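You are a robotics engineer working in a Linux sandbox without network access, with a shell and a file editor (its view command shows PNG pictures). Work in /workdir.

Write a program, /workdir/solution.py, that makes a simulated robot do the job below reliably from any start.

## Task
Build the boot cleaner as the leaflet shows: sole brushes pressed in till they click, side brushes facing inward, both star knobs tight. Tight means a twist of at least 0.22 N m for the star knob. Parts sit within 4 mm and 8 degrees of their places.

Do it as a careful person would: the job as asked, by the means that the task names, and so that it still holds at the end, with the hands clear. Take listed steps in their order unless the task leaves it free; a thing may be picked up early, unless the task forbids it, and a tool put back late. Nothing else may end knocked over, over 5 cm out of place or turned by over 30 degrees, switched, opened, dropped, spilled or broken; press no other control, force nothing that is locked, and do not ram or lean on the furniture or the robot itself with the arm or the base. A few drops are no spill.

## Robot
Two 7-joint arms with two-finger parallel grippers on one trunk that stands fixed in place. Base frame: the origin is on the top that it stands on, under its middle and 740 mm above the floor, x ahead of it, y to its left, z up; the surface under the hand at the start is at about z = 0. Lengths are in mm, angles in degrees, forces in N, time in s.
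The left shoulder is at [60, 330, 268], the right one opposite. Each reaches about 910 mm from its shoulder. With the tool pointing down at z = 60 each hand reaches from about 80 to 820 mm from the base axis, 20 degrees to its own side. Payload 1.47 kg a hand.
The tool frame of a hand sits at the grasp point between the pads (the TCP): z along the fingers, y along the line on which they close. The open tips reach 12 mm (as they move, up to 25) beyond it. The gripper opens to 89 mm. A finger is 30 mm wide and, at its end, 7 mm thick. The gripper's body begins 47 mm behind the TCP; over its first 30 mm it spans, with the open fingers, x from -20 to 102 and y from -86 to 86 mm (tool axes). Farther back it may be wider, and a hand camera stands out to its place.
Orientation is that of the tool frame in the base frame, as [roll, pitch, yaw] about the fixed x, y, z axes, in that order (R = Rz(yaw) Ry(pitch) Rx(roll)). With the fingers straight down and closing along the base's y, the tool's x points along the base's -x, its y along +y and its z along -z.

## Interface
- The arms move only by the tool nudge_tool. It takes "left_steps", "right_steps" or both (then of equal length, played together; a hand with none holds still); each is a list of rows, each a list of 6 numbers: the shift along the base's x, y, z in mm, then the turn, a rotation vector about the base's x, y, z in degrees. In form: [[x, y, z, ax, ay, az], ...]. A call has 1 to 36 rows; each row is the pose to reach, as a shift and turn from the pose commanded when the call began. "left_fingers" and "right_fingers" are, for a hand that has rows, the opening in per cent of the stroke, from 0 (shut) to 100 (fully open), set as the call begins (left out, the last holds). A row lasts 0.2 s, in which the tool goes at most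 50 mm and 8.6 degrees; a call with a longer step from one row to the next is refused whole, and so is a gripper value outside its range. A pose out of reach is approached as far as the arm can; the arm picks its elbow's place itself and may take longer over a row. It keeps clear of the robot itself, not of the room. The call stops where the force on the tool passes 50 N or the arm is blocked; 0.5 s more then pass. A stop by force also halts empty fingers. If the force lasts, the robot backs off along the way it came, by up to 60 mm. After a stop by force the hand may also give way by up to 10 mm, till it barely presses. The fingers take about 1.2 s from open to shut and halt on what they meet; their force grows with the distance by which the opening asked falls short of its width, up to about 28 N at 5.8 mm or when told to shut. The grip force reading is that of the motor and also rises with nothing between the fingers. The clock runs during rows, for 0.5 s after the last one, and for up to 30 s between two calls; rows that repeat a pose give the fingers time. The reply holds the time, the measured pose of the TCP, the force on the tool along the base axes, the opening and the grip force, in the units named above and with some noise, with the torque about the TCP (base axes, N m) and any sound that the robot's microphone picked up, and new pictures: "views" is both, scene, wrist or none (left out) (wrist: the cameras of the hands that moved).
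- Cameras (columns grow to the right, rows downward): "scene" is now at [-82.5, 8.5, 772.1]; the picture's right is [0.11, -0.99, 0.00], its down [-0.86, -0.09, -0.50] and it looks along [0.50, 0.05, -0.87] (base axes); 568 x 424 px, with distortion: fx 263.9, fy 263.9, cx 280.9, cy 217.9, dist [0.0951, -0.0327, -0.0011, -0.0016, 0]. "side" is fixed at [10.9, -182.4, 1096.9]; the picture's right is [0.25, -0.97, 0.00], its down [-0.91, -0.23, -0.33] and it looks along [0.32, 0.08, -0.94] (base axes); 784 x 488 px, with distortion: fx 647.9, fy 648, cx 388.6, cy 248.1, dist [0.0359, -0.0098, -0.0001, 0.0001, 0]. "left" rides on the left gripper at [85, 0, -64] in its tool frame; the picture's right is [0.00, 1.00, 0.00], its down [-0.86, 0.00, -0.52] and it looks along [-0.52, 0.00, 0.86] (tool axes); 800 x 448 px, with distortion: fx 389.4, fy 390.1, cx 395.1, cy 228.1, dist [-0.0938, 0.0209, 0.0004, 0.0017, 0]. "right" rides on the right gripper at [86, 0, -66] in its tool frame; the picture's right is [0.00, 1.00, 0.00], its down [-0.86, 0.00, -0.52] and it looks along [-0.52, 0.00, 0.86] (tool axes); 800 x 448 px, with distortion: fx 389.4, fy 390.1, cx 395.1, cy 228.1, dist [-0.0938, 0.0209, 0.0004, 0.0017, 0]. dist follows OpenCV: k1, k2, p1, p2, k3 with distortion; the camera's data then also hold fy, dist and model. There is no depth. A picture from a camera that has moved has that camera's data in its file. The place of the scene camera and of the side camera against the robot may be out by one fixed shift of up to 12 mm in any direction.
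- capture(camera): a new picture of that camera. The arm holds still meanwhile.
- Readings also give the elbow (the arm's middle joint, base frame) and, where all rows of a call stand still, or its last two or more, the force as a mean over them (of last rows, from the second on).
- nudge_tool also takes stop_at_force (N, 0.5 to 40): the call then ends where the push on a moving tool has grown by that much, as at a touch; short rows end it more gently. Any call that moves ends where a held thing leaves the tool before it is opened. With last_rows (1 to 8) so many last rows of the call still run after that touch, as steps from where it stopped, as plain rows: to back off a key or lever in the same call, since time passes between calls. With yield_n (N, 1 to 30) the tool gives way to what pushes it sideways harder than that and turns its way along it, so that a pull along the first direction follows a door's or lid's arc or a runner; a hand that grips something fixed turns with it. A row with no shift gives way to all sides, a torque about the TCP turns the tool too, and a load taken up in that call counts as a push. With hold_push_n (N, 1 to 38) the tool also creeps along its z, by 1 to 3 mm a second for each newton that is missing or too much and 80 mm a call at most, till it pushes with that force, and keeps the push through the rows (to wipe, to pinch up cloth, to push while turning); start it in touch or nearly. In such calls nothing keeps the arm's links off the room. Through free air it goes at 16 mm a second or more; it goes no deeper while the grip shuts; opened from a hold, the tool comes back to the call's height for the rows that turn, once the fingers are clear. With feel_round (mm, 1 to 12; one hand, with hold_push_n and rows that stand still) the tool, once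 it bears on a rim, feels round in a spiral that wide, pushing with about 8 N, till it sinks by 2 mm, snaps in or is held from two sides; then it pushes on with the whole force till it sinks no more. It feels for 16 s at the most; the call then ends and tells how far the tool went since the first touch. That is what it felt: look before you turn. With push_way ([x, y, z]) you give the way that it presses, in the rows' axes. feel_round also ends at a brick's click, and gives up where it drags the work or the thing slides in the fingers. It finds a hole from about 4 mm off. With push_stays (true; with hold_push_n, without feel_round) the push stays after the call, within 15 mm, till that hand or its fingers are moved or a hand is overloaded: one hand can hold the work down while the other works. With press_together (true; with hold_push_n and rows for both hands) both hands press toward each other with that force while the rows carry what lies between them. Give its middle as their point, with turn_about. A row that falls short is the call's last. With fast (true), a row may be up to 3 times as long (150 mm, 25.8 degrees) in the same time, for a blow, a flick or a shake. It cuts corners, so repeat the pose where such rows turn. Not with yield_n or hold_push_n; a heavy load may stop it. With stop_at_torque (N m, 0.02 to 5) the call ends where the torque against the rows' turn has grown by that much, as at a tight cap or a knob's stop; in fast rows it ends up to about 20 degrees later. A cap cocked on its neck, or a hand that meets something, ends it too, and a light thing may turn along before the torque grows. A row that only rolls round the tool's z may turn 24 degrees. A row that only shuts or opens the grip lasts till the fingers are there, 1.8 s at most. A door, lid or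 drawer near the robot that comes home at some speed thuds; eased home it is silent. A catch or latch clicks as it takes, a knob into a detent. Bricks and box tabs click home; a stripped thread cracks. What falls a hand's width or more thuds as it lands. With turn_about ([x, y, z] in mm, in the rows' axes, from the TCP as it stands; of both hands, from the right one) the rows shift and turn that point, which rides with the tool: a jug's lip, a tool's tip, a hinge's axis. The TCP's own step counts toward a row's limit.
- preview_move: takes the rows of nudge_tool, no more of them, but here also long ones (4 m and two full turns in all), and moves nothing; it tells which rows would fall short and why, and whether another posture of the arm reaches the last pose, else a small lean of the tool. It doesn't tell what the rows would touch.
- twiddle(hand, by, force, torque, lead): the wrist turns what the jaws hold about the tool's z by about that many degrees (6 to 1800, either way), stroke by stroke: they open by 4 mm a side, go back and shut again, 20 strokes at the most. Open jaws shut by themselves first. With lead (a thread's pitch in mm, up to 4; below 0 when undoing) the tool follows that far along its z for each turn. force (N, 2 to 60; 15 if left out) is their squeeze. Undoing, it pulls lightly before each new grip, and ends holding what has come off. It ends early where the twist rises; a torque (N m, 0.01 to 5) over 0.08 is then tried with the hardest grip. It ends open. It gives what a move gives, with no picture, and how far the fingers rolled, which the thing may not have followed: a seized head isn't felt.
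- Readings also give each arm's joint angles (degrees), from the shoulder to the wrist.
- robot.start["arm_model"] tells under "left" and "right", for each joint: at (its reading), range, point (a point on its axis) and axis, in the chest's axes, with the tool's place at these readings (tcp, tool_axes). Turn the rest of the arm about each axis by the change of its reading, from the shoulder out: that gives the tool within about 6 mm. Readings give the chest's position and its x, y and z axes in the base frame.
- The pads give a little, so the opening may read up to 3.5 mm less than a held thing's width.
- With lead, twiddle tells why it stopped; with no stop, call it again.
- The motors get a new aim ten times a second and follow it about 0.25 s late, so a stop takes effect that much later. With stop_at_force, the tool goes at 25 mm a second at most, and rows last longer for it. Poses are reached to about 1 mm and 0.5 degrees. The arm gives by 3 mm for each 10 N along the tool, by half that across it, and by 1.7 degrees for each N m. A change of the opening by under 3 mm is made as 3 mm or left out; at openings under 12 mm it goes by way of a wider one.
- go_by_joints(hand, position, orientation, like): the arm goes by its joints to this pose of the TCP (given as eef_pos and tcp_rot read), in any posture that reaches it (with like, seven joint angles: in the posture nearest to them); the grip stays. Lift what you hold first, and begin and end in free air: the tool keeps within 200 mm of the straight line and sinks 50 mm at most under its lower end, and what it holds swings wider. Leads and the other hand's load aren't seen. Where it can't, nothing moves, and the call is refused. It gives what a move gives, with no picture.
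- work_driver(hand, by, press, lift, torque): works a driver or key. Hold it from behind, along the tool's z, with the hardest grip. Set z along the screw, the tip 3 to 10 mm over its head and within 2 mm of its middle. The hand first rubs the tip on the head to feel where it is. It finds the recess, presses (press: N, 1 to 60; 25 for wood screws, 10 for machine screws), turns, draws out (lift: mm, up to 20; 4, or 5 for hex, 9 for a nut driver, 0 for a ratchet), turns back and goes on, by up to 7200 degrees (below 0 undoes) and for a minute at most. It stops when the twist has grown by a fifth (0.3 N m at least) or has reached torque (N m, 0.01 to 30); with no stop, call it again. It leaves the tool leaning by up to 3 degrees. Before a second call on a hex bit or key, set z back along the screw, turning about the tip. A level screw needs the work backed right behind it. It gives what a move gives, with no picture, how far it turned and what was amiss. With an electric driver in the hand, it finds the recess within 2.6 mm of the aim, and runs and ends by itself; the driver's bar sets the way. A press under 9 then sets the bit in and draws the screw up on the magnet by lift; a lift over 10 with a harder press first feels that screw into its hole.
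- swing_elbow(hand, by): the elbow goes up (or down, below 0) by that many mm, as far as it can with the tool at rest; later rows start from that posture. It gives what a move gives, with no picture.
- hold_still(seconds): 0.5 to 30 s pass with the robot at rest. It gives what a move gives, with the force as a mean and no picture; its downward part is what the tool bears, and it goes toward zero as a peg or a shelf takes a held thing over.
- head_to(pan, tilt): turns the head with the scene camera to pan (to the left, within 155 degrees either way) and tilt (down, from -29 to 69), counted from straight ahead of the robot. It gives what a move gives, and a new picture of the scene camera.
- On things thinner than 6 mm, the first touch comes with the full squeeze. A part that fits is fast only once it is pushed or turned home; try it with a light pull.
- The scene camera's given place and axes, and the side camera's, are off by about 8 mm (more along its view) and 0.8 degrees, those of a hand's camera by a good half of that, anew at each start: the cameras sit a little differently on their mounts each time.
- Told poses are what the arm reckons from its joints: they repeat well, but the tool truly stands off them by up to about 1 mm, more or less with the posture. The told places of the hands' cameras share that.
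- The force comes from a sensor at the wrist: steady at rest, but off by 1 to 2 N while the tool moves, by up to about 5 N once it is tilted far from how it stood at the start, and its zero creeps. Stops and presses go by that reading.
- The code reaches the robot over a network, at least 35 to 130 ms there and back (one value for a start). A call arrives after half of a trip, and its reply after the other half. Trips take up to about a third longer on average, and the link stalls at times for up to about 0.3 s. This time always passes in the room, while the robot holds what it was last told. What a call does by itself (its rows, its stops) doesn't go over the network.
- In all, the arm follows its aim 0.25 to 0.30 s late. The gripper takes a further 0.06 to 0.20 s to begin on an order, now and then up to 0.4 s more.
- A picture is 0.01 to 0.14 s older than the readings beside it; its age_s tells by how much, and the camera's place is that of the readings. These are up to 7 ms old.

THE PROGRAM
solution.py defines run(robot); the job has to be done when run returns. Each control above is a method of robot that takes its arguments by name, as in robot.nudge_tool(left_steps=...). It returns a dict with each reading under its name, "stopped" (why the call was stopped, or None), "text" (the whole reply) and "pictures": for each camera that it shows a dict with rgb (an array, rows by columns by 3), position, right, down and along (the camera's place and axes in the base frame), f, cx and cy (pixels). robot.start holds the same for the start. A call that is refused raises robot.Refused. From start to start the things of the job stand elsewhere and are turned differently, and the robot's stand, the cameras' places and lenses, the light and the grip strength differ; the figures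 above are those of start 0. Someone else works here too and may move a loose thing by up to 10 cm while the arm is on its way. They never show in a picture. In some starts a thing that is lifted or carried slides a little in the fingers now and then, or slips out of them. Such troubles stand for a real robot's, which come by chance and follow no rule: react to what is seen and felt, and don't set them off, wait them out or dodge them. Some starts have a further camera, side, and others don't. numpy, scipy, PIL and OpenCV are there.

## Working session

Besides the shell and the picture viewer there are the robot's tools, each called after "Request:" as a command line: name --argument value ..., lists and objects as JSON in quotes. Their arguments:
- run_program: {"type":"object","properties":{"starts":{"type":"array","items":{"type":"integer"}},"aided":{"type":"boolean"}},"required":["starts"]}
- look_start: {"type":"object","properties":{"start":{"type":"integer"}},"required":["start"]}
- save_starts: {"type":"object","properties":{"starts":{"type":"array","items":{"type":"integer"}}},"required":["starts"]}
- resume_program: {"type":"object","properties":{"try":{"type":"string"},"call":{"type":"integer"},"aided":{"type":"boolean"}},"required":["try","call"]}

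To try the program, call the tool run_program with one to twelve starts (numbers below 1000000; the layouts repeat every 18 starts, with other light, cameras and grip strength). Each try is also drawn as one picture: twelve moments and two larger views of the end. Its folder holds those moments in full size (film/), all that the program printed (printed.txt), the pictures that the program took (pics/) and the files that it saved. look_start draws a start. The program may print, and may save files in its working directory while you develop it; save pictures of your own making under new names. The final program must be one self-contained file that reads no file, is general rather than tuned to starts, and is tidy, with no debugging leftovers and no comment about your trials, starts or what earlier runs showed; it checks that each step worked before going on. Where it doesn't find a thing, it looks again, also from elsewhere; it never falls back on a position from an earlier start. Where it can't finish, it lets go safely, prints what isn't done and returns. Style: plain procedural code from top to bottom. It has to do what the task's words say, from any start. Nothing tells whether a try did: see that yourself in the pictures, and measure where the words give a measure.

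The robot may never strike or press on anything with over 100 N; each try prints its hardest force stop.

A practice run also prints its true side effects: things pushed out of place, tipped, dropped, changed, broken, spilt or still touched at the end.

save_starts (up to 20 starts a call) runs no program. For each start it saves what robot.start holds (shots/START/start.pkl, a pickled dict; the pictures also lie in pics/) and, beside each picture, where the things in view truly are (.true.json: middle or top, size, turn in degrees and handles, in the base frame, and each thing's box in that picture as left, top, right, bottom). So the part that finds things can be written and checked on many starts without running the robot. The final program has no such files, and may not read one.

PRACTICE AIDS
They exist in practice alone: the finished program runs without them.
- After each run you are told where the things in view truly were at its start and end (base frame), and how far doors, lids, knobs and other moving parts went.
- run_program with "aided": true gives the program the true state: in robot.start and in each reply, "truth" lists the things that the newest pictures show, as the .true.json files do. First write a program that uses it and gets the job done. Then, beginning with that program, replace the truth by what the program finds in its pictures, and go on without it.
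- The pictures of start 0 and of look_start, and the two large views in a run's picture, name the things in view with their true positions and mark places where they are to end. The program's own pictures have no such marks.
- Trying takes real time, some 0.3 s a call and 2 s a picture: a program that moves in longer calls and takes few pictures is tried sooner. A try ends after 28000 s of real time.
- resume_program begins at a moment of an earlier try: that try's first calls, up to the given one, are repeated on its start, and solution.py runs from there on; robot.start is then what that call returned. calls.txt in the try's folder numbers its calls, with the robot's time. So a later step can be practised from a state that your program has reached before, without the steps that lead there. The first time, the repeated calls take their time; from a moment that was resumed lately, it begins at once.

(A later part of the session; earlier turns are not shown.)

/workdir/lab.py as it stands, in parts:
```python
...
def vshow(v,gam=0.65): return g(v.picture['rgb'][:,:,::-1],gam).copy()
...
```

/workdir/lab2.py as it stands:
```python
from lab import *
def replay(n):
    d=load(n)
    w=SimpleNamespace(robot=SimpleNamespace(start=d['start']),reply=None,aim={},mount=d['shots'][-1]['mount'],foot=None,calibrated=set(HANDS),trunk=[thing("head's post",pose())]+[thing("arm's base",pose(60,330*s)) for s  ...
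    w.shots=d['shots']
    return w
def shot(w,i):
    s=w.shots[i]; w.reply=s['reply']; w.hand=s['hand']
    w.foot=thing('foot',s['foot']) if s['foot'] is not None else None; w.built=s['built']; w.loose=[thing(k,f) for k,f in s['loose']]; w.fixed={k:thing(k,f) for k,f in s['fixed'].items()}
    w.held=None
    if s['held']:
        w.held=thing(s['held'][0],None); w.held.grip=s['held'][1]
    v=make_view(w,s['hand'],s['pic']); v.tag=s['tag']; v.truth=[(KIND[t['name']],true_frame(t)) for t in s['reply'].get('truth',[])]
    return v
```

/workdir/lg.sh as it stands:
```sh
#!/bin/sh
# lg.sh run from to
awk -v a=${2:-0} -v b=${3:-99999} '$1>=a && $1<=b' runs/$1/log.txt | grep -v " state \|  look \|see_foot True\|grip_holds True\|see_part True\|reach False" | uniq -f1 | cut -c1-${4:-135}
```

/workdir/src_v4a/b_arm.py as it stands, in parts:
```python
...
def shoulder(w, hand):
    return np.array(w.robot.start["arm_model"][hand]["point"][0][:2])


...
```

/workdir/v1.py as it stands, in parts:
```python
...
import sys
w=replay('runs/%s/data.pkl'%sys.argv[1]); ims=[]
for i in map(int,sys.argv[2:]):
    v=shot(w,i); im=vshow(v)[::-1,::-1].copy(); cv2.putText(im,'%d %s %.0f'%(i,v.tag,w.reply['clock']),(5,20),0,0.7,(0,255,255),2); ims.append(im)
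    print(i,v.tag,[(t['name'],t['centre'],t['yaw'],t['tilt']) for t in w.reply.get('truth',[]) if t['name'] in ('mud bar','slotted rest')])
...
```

View /workdir/my/v.png

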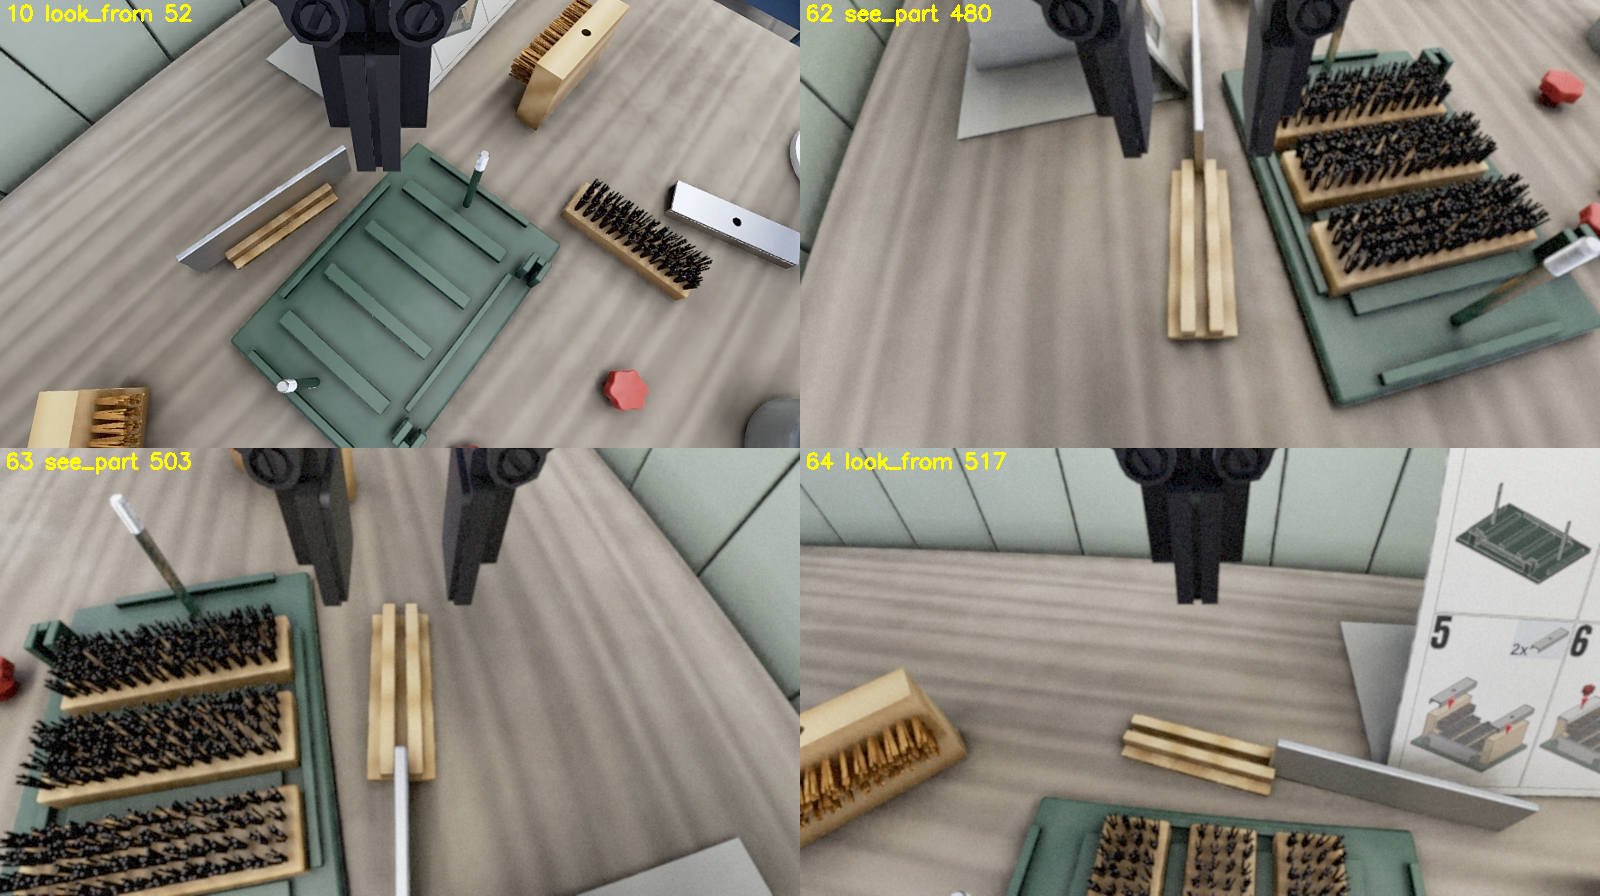

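```bash
cd /workdir; cat > lg2.sh <<'EOF'
#!/bin/sh
./lg.sh $1 $2 $3 ${4:-150} | grep -v "heard: snap\|press_home True\|haul True\|locate_foot\|see_seated True\|lower_into True\|takes_thread True\|o 0.0  *$\|feel_top -\?0\.\| F  *$"
EOF
chmod +x lg2.sh; ./lg2.sh 027_start59 70 760; echo; ./lg2.sh 027_start64 560 900
```

```text
  74.5 calib left [-3.7 1.8 -3.6 -0.1 0.2 -0.1] [333.9 2.3 1.7] 0.81
  74.5 parts True sole[105 215 172] sole[248 -189 13] sole[319 248 116] mud [463 17 89] side[563 185 102] side[371 -305 -103] rain[120 59 69] rain[180
  74.5 PLAN sole brush [319 248 0] tilt 0 left 0 w 66 side 0 direct 
 117.3  close_on True [-4.3 0.0 -0.0 0.0 0.0 0.0] 0.88
 122.1 take_reply RAISED Lost slipped in the fingers
 122.1     reply l [369.5 4.1 94.9] err [-1 1 -0] F [0 0 -0] o 13.9  the held thing left the tool; the commanded pose   
 122.6 PUT DOWN
 128.3 take_reply RAISED Lost slipped in the fingers
 141.8   identify sole brush 4 0.81 ('[334 8 8 -178 26]', False, False)
 141.8     TRUTH mine [334 -1 26] true ([334.0, 1.0, 32.0], 92.0, 0)
 162.9   identify sole brush 4 1.41 ('[334 3 13 -178 0]', True, True)
 162.9     TRUTH mine [334 3 33] true ([334.0, 1.0, 32.0], 92.0, 0)
 162.9 PLAN sole brush [334 3 13] tilt 0 left 0 w 66 side 0 direct 
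 184.9  close_on True [-1.6 0.0 -0.1 0.0 0.0 0.0] 0.73
 189.8     reply l [364.2 3.0 51.1] err [0 -0 5] F [-0 -0 -0] o 42.0 F  u 18.8
 195.5     reply l [362.2 2.6 45.1] err [0 -0 4] F [-1 -1 1] o 42.0 F  u 13.1
 206.8 DRAG sole brush [248 -189 18]
 229.4 draw_clear RAISED Lost had to be drawn clear
 240.5   identify sole brush 4 1.97 ('[317 -188 0 -167 0]', True, False)
 240.5     TRUTH mine [317 -188 20] true ([316.0, -188.0, 19.0], -77.0, 0)
 240.5 DRAG sole brush [317 -188 18]
 269.2 draw_clear RAISED Lost had to be drawn clear
 281.1   identify sole brush 4 1.93 ('[387 -188 0 -167 0]', True, False)
 281.1     TRUTH mine [387 -188 20] true ([386.0, -188.0, 19.0], -77.0, 0)
 281.1 PLAN sole brush [105 215 0] tilt 0 left 0 w 66 side 0 via 
 321.6  close_on True [-0.0 0.0 -0.5 -0.0 -0.0 -0.0] 0.75
 321.6 PUT DOWN
 329.0     reply l [363.7 268.1 35.6] err [-0 0 8] F [-0 1 1] o 42.0 F  u 0.0
 334.6  put down at [411 281 135]
 334.6 PLAN sole brush [330 259 0] tilt 0 left 0 w 66 side 0 direct 
 346.6  close_on True [3.4 -0.0 -0.6 0.0 0.0 0.0] 0.78
 357.9     reply l [367.7 58.7 45.8] err [1 -0 4] F [-0 0 -0] o 42.0 F  u 13.1
 368.4 PLAN sole brush [387 -188 0] tilt 0 left 0 w 66 side 0 via 
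 394.1  close_on False  0.00
 394.1 PLAN sole brush [387 -187 0] tilt 0 left 0 w 66 side 0 via 
 417.0  close_on False  0.03
 417.0 take RAISED Lost couldn't be gripped as it lies
 433.9   identify sole brush 4 2.01 ('[387 -185 0 -166 0]', True, False)
 433.9     TRUTH mine [387 -185 20] true ([386.0, -185.0, 19.0], -76.0, 0)
 433.9 DRAG sole brush [387 -185 18]
 471.7 draw_clear RAISED Lost had to be drawn clear
 483.3   identify sole brush 4 1.97 ('[323 -208 0 -166 0]', True, False)
 483.3     TRUTH mine [323 -208 20] true ([322.0, -208.0, 19.0], -76.0, 0)
 483.3 PLAN sole brush [323 -208 0] tilt 0 left 0 w 66 side 0 direct 
 511.3  close_on True [-0.2 0.0 -0.3 0.0 0.0 0.0] 0.87
 524.6     reply l [367.6 -53.4 46.1] err [-0 -1 4] F [-1 -1 0] o 42.0 F  u 13.5
 535.7 PLAN mud bar [463 17 6] tilt 0 left 0 w 30 side 0 direct 
 548.4  close_on True [-0.8 0.0 0.4 0.0 0.0 0.0] 0.94
 553.1   grip_holds False 9:0.2 49:3.7
 553.1 PUT DOWN
 559.9     reply l [405.3 234.5 46.2] err [0 -1 8] F [-0 1 1] o 6.0 F  u -0.1
 565.6  put down at [405 236 156]
 565.6 PLAN mud bar [410 259 0] tilt 0 left 0 w 30 side 0 direct 
 579.6  close_on True [-0.4 0.0 -0.2 0.0 0.0 0.0] 0.80
 591.4     reply l [247.1 -26.7 60.2] err [0 -1 5] F [-0 -1 1] o 6.0 F  u 13.6
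 596.3 PLAN side brush [563 185 0] tilt 0 left 0 w 54 side 0 direct 
 608.8  close_on True [0.2 -0.0 0.1 0.0 0.0 0.0] 0.93
 621.3     reply l [329.9 109.6 108.7] err [-0 -0 4] F [-0 0 -2] o 30.0 F  u 12.1
 626.5 PLAN side brush [371 -305 0] tilt 0 right 0 w 54 side 0 direct 
 643.2  close_on True [0.3 -0.0 0.4 0.0 0.0 0.0] 0.91
 649.0   grip_holds False 52:3.3 72:3.0
 649.0 PUT DOWN
 654.6     reply r [349.8 -241.0 102.2] err [0 0 14] F [0 0 -2] o 30.0 F  u 5.9
 659.8  put down at [350 -241 212]
 659.8 PLAN side brush [350 -241 0] tilt 0 right 0 w 54 side 0 direct 
 673.1  close_on True [-0.7 0.0 -0.0 0.0 0.0 0.0] 0.96
 684.8     reply r [339.0 -106.8 108.4] err [-1 0 4] F [0 0 -2] o 30.0 F  u 11.7
 690.3 PLAN rain cover [120 59 0] tilt 0 right 0 w 62 side 0 direct 
 705.9  close_on True [-0.0 0.0 0.1 0.0 0.0 0.0] 0.67
 714.6     reply r [338.6 -106.4 111.4] err [0 1 4] F [1 0 1] o 37.9 F  u 84.9
 719.1 PLAN rain cover [180 -321 0] tilt 0 right -168 w 62 side 0 via 
 738.8  close_on True [0.5 0.0 -0.3 0.0 0.0 0.0] 0.90
 738.8 PUT DOWN
 746.1     reply r [300.6 -274.4 29.0] err [-0 -0 8] F [0 0 1] o 37.9 F  u 0.0
 751.8  put down at [287 -252 136]
 751.8 PLAN rain cover [330 -321 0] tilt 0 right 0 w 62 side 0 direct 

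 580.2     reply r [359.2 -126.9 131.0] err [0 0 0] F [0 0 -1] o 52.0   
 645.0     reply r [360.2 -126.6 133.6] err [0 0 0] F [0 0 -1] o 52.0 the twist at the wrist rose to the torque asked fo  
 676.7  tighten True
 676.7 PLAN star knob [172 211 0] tilt 0 left -168 w 59.5 side 0 direct 
 696.4  close_on True [0.0 0.3 -0.3 0.0 0.0 -0.0] 0.67
 703.6     reply l [361.4 89.0 140.3] err [-0 -1 6] F [0 -0 -2] o 35.5 F  u 108.7
 707.0     reply l [360.8 89.2 140.1] err [-0 0 -4] F [-1 0 2] o 35.5 F  u 108.5
 708.2     reply l [362.9 88.9 139.3] err [0 0 0] F [2 2 0] o 35.5 the arm has no room for the strokes  
 746.7     reply l [363.2 88.2 139.9] err [0 0 0] F [2 4 1] o 35.5 the arm has no room for the strokes  
 780.4     reply l [362.4 88.6 140.6] err [0 0 0] F [2 2 0] o 35.5 the arm has no room for the strokes  
 814.4     reply l [362.4 88.5 141.0] err [0 0 0] F [3 6 0] o 35.5 the arm has no room for the strokes  
 845.2     reply l [362.1 88.7 141.3] err [0 0 0] F [2 3 0] o 35.5 the arm has no room for the strokes  
 878.2     reply l [361.7 88.7 141.8] err [0 0 0] F [2 2 0] o 35.5 the arm has no room for the strokes  
```

```bash
cd /workdir; ./lg2.sh 027_start60 330 830
```

```text
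 331.7 PLAN side brush [567 271 0] tilt 0 left 0 w 54 side 0 direct 
 343.8  close_on True [0.3 -0.0 0.4 0.0 0.0 0.0] 0.89
 356.9     reply l [372.8 206.8 108.2] err [0 0 4] F [0 -0 -3] o 30.0 F  u 11.9
 362.2 PLAN side brush [461 -175 0] tilt 0 right 0 w 54 side 0 direct 
 379.9  close_on True [1.0 -0.0 -0.0 0.0 0.0 0.0] 0.93
 397.1     reply r [372.6 -7.5 108.7] err [0 0 4] F [0 -0 -2] o 30.0 F  u 12.0
 402.5 DRAG rain cover [130 45 11]
 422.6 draw_clear RAISED Lost had to be drawn clear
 436.8   identify rain cover 4 2.19 ('[143 -20 0 -62 0]', True, False)
 436.8     TRUTH mine [143 -20 8] true ([143.0, -19.0, 8.0], 28.0, 0)
 436.8 PLAN rain cover [143 -20 0] tilt 0 right 0 w 62 side 0 direct 
 458.8  close_on False  0.99
 458.8 PLAN rain cover [144 -20 0] tilt 0 left 0 w 62 side 0 direct 
 469.6 PLAN rain cover [216 177 0] tilt 0 left -168 w 62 side 0 direct 
 486.8  close_on True [0.4 -0.0 0.4 0.0 0.0 0.0] 0.67
 486.8     reply l [258.8 -37.6 137.9] err [-68 -14 -12] F [0 -0 -0] o 16.8  the held thing left the tool; the commanded pose  heard: thud st u 111.7
 493.9 take_reply RAISED Lost slipped in the fingers
 510.6   identify rain cover 4 2.15 ('[251 -39 0 -84 0]', True, False)
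 510.6     TRUTH mine [251 -39 8] true ([252.0, -38.0, 8.0], -174.0, 0)
 510.6 PLAN rain cover [251 -39 0] tilt 0 left 0 w 62 side 0 via 
 537.2  close_on True [0.4 0.0 -0.1 0.0 0.0 0.0] 0.91
 537.2 PUT DOWN
 546.2     reply l [192.4 29.4 28.2] err [0 0 7] F [0 -0 -1] o 37.9 F  u -0.4
 552.1  put down at [203 4 135]
 552.1 PLAN rain cover [170 80 0] tilt 0 left 0 w 62 side 0 direct 
 563.9  close_on True [-0.0 0.0 0.5 0.0 0.0 0.0] 0.60
 571.0     reply l [373.8 207.0 122.7] err [1 -0 6] F [0 -0 -0] o 37.9 F  u 96.6
 574.7     reply l [370.7 207.3 123.4] err [-0 -0 6] F [0 -0 -0] o 37.9 F  u 97.3
 578.1     reply l [374.5 207.6 122.1] err [-0 0 5] F [0 -0 -1] o 37.9 F  u 96.0
 582.0     reply l [372.3 208.3 123.4] err [0 -0 6] F [-0 -0 0] o 37.9 F  u 97.3
 585.5     reply l [372.0 206.2 123.1] err [-0 0 6] F [0 -1 -0] o 37.9 F  u 97.0
 589.4     reply l [373.8 208.4 123.2] err [-0 -0 6] F [0 -0 -0] o 37.9 F  u 97.1
 592.8     reply l [374.0 206.0 123.4] err [0 0 6] F [-0 -0 -0] o 37.9 F  u 97.3
 596.5     reply l [370.3 208.5 123.6] err [0 -0 6] F [-0 -0 0] o 37.9 F  u 97.5
 600.0     reply l [370.3 206.1 123.3] err [0 0 6] F [-0 -0 0] o 37.9 F  u 97.2
 604.4     reply l [374.8 208.8 123.1] err [-1 0 6] F [-0 -0 0] o 37.9 F  u 97.0
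 607.9     reply l [375.9 205.8 123.6] err [0 -0 6] F [0 -0 0] o 37.9 F  u 97.5
 612.0     reply l [369.8 207.0 123.3] err [0 -0 6] F [-0 -0 -0] o 37.9 F  u 97.2
 615.9     reply l [376.2 207.9 123.4] err [-0 1 6] F [-0 -0 0] o 37.9 F  u 97.3
 619.6     reply l [373.5 209.3 123.2] err [1 -1 6] F [-0 -0 0] o 37.9 F  u 97.1
 623.2     reply l [372.3 204.8 123.3] err [-1 0 6] F [-0 -0 0] o 37.9 F  u 97.2
 627.2     reply l [371.2 209.9 123.1] err [0 -0 6] F [-0 -0 0] o 37.9 F  u 97.0
 630.7     reply l [371.0 205.3 123.4] err [-0 1 6] F [-0 -1 0] o 37.9 F  u 97.3
 634.8     reply l [374.6 209.5 123.1] err [-0 -0 6] F [0 -1 -0] o 37.9 F  u 97.0
 638.2     reply l [374.6 204.9 123.2] err [-0 0 6] F [0 -0 0] o 37.9 F  u 97.1
 642.3     reply l [368.4 208.7 123.3] err [-0 0 6] F [-0 -0 0] o 37.9 F  u 97.2
 646.0     reply l [368.6 205.6 123.1] err [0 -0 6] F [-0 -1 0] o 37.9 F  u 97.0
 650.0     reply l [377.4 208.8 123.1] err [-0 0 6] F [-0 -1 0] o 37.9 F  u 97.0
 653.3     reply l [377.4 205.8 123.2] err [-0 -0 6] F [0 -0 -0] o 37.9 F  u 97.1
 655.9  lower_into False 102.0 [0 108]
 655.9 PUT DOWN
 664.1     reply l [410.5 320.4 25.8] err [0 0 8] F [0 -1 -0] o 37.9 F  u -0.3
 670.0 put_down RAISED Lost has been set down for a new look
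 683.3   identify rain cover 4 2.26 ('[408 319 0 -2 0]', True, False)
 683.3     TRUTH mine [408 319 8] true ([409.0, 321.0, 8.0], -92.0, 0)
 683.3 PLAN rain cover [408 319 0] tilt 0 left 0 w 50 side 0 direct 
 700.4  close_on True [-0.9 0.0 0.1 0.0 0.0 0.0] 0.68
 708.8     reply l [373.8 206.6 111.4] err [0 -1 4] F [0 -1 -1] o 37.9 F  u 84.9
 713.3 DRAG rain cover [80 30 11]
 743.6 draw_clear RAISED Lost had to be drawn clear
 757.2   identify rain cover 4 2.27 ('[144 55 0 119 0]', True, False)
 757.2     TRUTH mine [144 55 8] true ([144.0, 55.0, 8.0], 29.0, 0)
 757.2 PLAN rain cover [144 55 0] tilt 0 right 0 w 50 side 0 direct 
 775.0  close_on True [0.4 0.0 0.3 0.0 0.0 0.0] 0.74
 782.7     reply r [372.4 -8.5 123.2] err [-0 0 6] F [1 -0 -1] o 37.9 F  u 96.9
 788.4     reply r [371.2 -8.6 111.2] err [1 0 4] F [2 -0 0] o 37.9 F  u 84.9
 793.1 PLAN star knob [265 -199 0] tilt 0 right 0 w 59.5 side 0 direct 
 806.0  close_on True [-0.1 -0.1 0.1 0.0 0.0 -0.0] 0.62
 813.2     reply r [373.2 -8.1 138.5] err [-0 1 4] F [0 0 0] o 35.5 F  u 107.3
 817.1     reply r [373.2 -8.2 138.4] err [0 0 -4] F [1 1 0] o 35.5 F  u 107.2
 818.6     reply r [373.2 -8.6 134.7] err [0 0 0] F [1 -0 -0] o 52.1   
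```

```bash
cd /workdir; awk '$1>=368 && $1<=418' runs/027_start59/log.txt | cut -c1-140; echo; awk '$1>=552 && $1<=580' runs/027_start60/log.txt | cut -c1-140; awk '$1>=683 && $1<=712' runs/027_start60/log.txt | cut -c1-140;  echo; awk '$1>=878' runs/027_start64/log.txt | cut -c1-140; python3 - <<'EOF'
from lab2 import *
w=replay('runs/027_start64/data.pkl')
print(np.array(w.robot.start['arm_model']['left']['range']).T)
for i,s in enumerate(w.shots):
    if 690<s['reply']['clock']<1000: print(i,s['tag'],s['reply']['clock'],s['reply']['left_joint angles'])
EOF
```

```text
 368.4  press_home True
 368.4 state 9
 368.4 PLAN sole brush [387 -188 0] tilt 0 left 0 w 66 side 0 via 
 382.1   look 47 see_part 
 382.1   see_part True [-0.3 -1.3 0.0 0.0 0.0 -0.1] 0.99
 394.1  close_on False  0.00
 394.1 state 10
 394.1 PLAN sole brush [387 -187 0] tilt 0 left 0 w 66 side 0 via 
 405.7   look 49 see_part 
 405.7   see_part True [-6.3 -2.1 0.0 0.0 0.0 1.4] 0.62
 417.0  close_on False  0.03
 417.0 take RAISED Lost couldn't be gripped as it lies
 417.0 state 11

 552.1  put down at [203 4 135]
 552.1 state 15
 552.1 PLAN rain cover [170 80 0] tilt 0 left 0 w 62 side 0 direct 
 556.2   look 63 see_part 
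 556.2   see_part True [-1.4 -0.4 0.0 0.0 0.0 -0.3] 0.96
 563.9  close_on True [-0.0 0.0 0.5 0.0 0.0 0.0] 0.60
 569.4   haul True [372 206 141]
 569.4   look 65 build_in TRUE-held [-0.7 -0.2 0.0] z [-0.3 0.3]
 569.4   grip_holds True 101:0.3 53:0.2
 569.4   see_foot True [0.6 1.2 0.0 0.0 0.0 0.0] 0.92
 571.0     reply l [373.8 207.0 122.7] err [1 -0 6] F [0 -0 -0] o 37.9 F  u 96.6
 573.6   look 66 lower_into TRUE-held [-0.9 0.0 0.0] z [-0.3 0.3]
 573.6   grip_holds True 101:0.5 53:0.2
 574.7     reply l [370.7 207.3 123.4] err [-0 -0 6] F [0 -0 -0] o 37.9 F  u 97.3
 578.1     reply l [374.5 207.6 122.1] err [-0 0 5] F [0 -0 -1] o 37.9 F  u 96.0
 683.3   look 81 look_from 
 683.3   identify rain cover 4 2.26 ('[408 319 0 -2 0]', True, False)
 683.3     TRUTH mine [408 319 8] true ([409.0, 321.0, 8.0], -92.0, 0)
 683.3 state 17
 683.3 PLAN rain cover [408 319 0] tilt 0 left 0 w 50 side 0 direct 
 692.8   look 82 see_part 
 692.8   see_part True [-0.2 0.1 0.0 0.0 0.0 0.0] 0.96
 700.4  close_on True [-0.9 0.0 0.1 0.0 0.0 0.0] 0.68
 705.0   haul True [374 207 141]
 705.0   look 84 build_in TRUE-held [1.9 0.5 0.5] z [0.2 -0.2]
 705.0   grip_holds True 110:0.4 52:0.1
 705.0   see_foot True [-0.3 0.1 0.0 0.0 0.0 -0.0] 0.93
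 708.8     reply l [373.8 206.6 111.4] err [0 -1 4] F [0 -1 -1] o 37.9 F  u 84.9
 710.8  lower_into True 84.9 [0 108]

 878.2     reply l [361.7 88.7 141.8] err [0 0 0] F [2 2 0] o 35.5 the arm has no room for the strokes  
 910.6     reply l [361.6 88.7 141.8] err [1 -0 8] F [2 2 1] o 35.5 F  
 914.5     reply l [359.7 86.5 169.0] err [-1 -3 7] F [-0 0 0] o 0.0   
 916.3     reply l [359.7 87.0 155.0] err [-1 -2 15] F [-1 1 1] o 0.0 F  
 918.3   feel_top 6.7
 919.7  tighten False
 919.7 fetch RAISED Lost isn't fast in its seat
 919.7 state 13
 925.7   look 62 look_from 
 928.9   look 63 look_from 
 931.5   look 64 look_from 
 934.4   look 65 look_from 
 934.4   locate_foot [0.2 -0.8 0.0 0.0 0.0 -0.1] 0.34
 934.4   identify star knob 4 2.08 ('[362 89 107 -95 0]', True, True)
 934.4     TRUTH mine [362 89 118] true ([361.0, 90.0, 119.0], -35.0, 0)
 934.4 state 14
 934.4 PLAN star knob [362 89 107] tilt 0 left 0 w 59.5 side 0 direct 
 952.4   look 66 see_part 
 952.4   see_part True [-0.1 0.1 -0.0 0.0 0.0 0.0] 0.78
 960.5  close_on True [-0.0 -0.6 -0.7 0.0 0.0 -0.0] 0.70
 960.5     reply l [361.7 89.2 135.5] err [0 0 0] F [-0 1 0] o 52.0   
1026.9     reply l [361.3 89.4 131.9] err [0 0 0] F [-1 0 0] o 52.0 the twist at the wrist rose to the torque asked fo  
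1102.2     reply l [362.3 89.3 148.3] err [0 -0 8] F [-1 0 1] o 0.0 F  
1104.2   feel_top 0.0
1105.5  tighten True
[[-175. -116. -175.   -3. -175.  -95. -175.]
 [ 175.  118.  175.  181.  175.  178.  175.]]
60 see_between 696.4 [-22.5, -8.9, 60.4, 161.6, -160.4, -24.1, 148.1]
61 build_in 702.0 [46.6, 17.0, -9.7, 107.3, -176.5, -55.9, 124.8]
62 look_from 925.7 [45.7, -32.0, 0.7, 147.5, -7.0, 56.7, -138.6]
63 look_from 928.9 [45.1, -5.7, 3.4, 121.3, -7.6, 71.3, -47.0]
64 look_from 931.5 [34.7, -0.5, -1.6, 115.1, 4.2, 74.6, 22.9]
65 look_from 934.4 [25.9, -23.5, 0.3, 140.0, 11.3, 60.9, 102.2]
66 see_part 952.4 [38.9, -16.6, -0.3, 130.5, -0.2, 66.2, 33.8]
67 see_between 960.5 [38.1, -8.2, 0.5, 141.8, 0.0, 46.7, 33.8]
```

```bash
cd /workdir; cat > v2.py <<'EOF'
from lab2 import *
import sys
w=replay('runs/%s/data.pkl'%sys.argv[1]); ims=[]
for i in map(int,sys.argv[2:]):
    v=shot(w,i); im=(vshow(v)*(0.45+0.55*v.free[...,None])).astype(np.uint8)[::-1,::-1].copy(); cv2.putText(im,'%d %s %.0f'%(i,v.tag,w.reply['clock']),(5,20),0,0.7,(0,255,255),2); ims.append(im)
if len(ims)%2: ims.append(ims[-1]*0)
cv2.imwrite('my/v.png',np.vstack([np.hstack(ims[i:i+2]) for i in range(0,len(ims),2)]))
EOF
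python3 v2.py 027_start59 47 48 49 50
```

```text
(no output)
```

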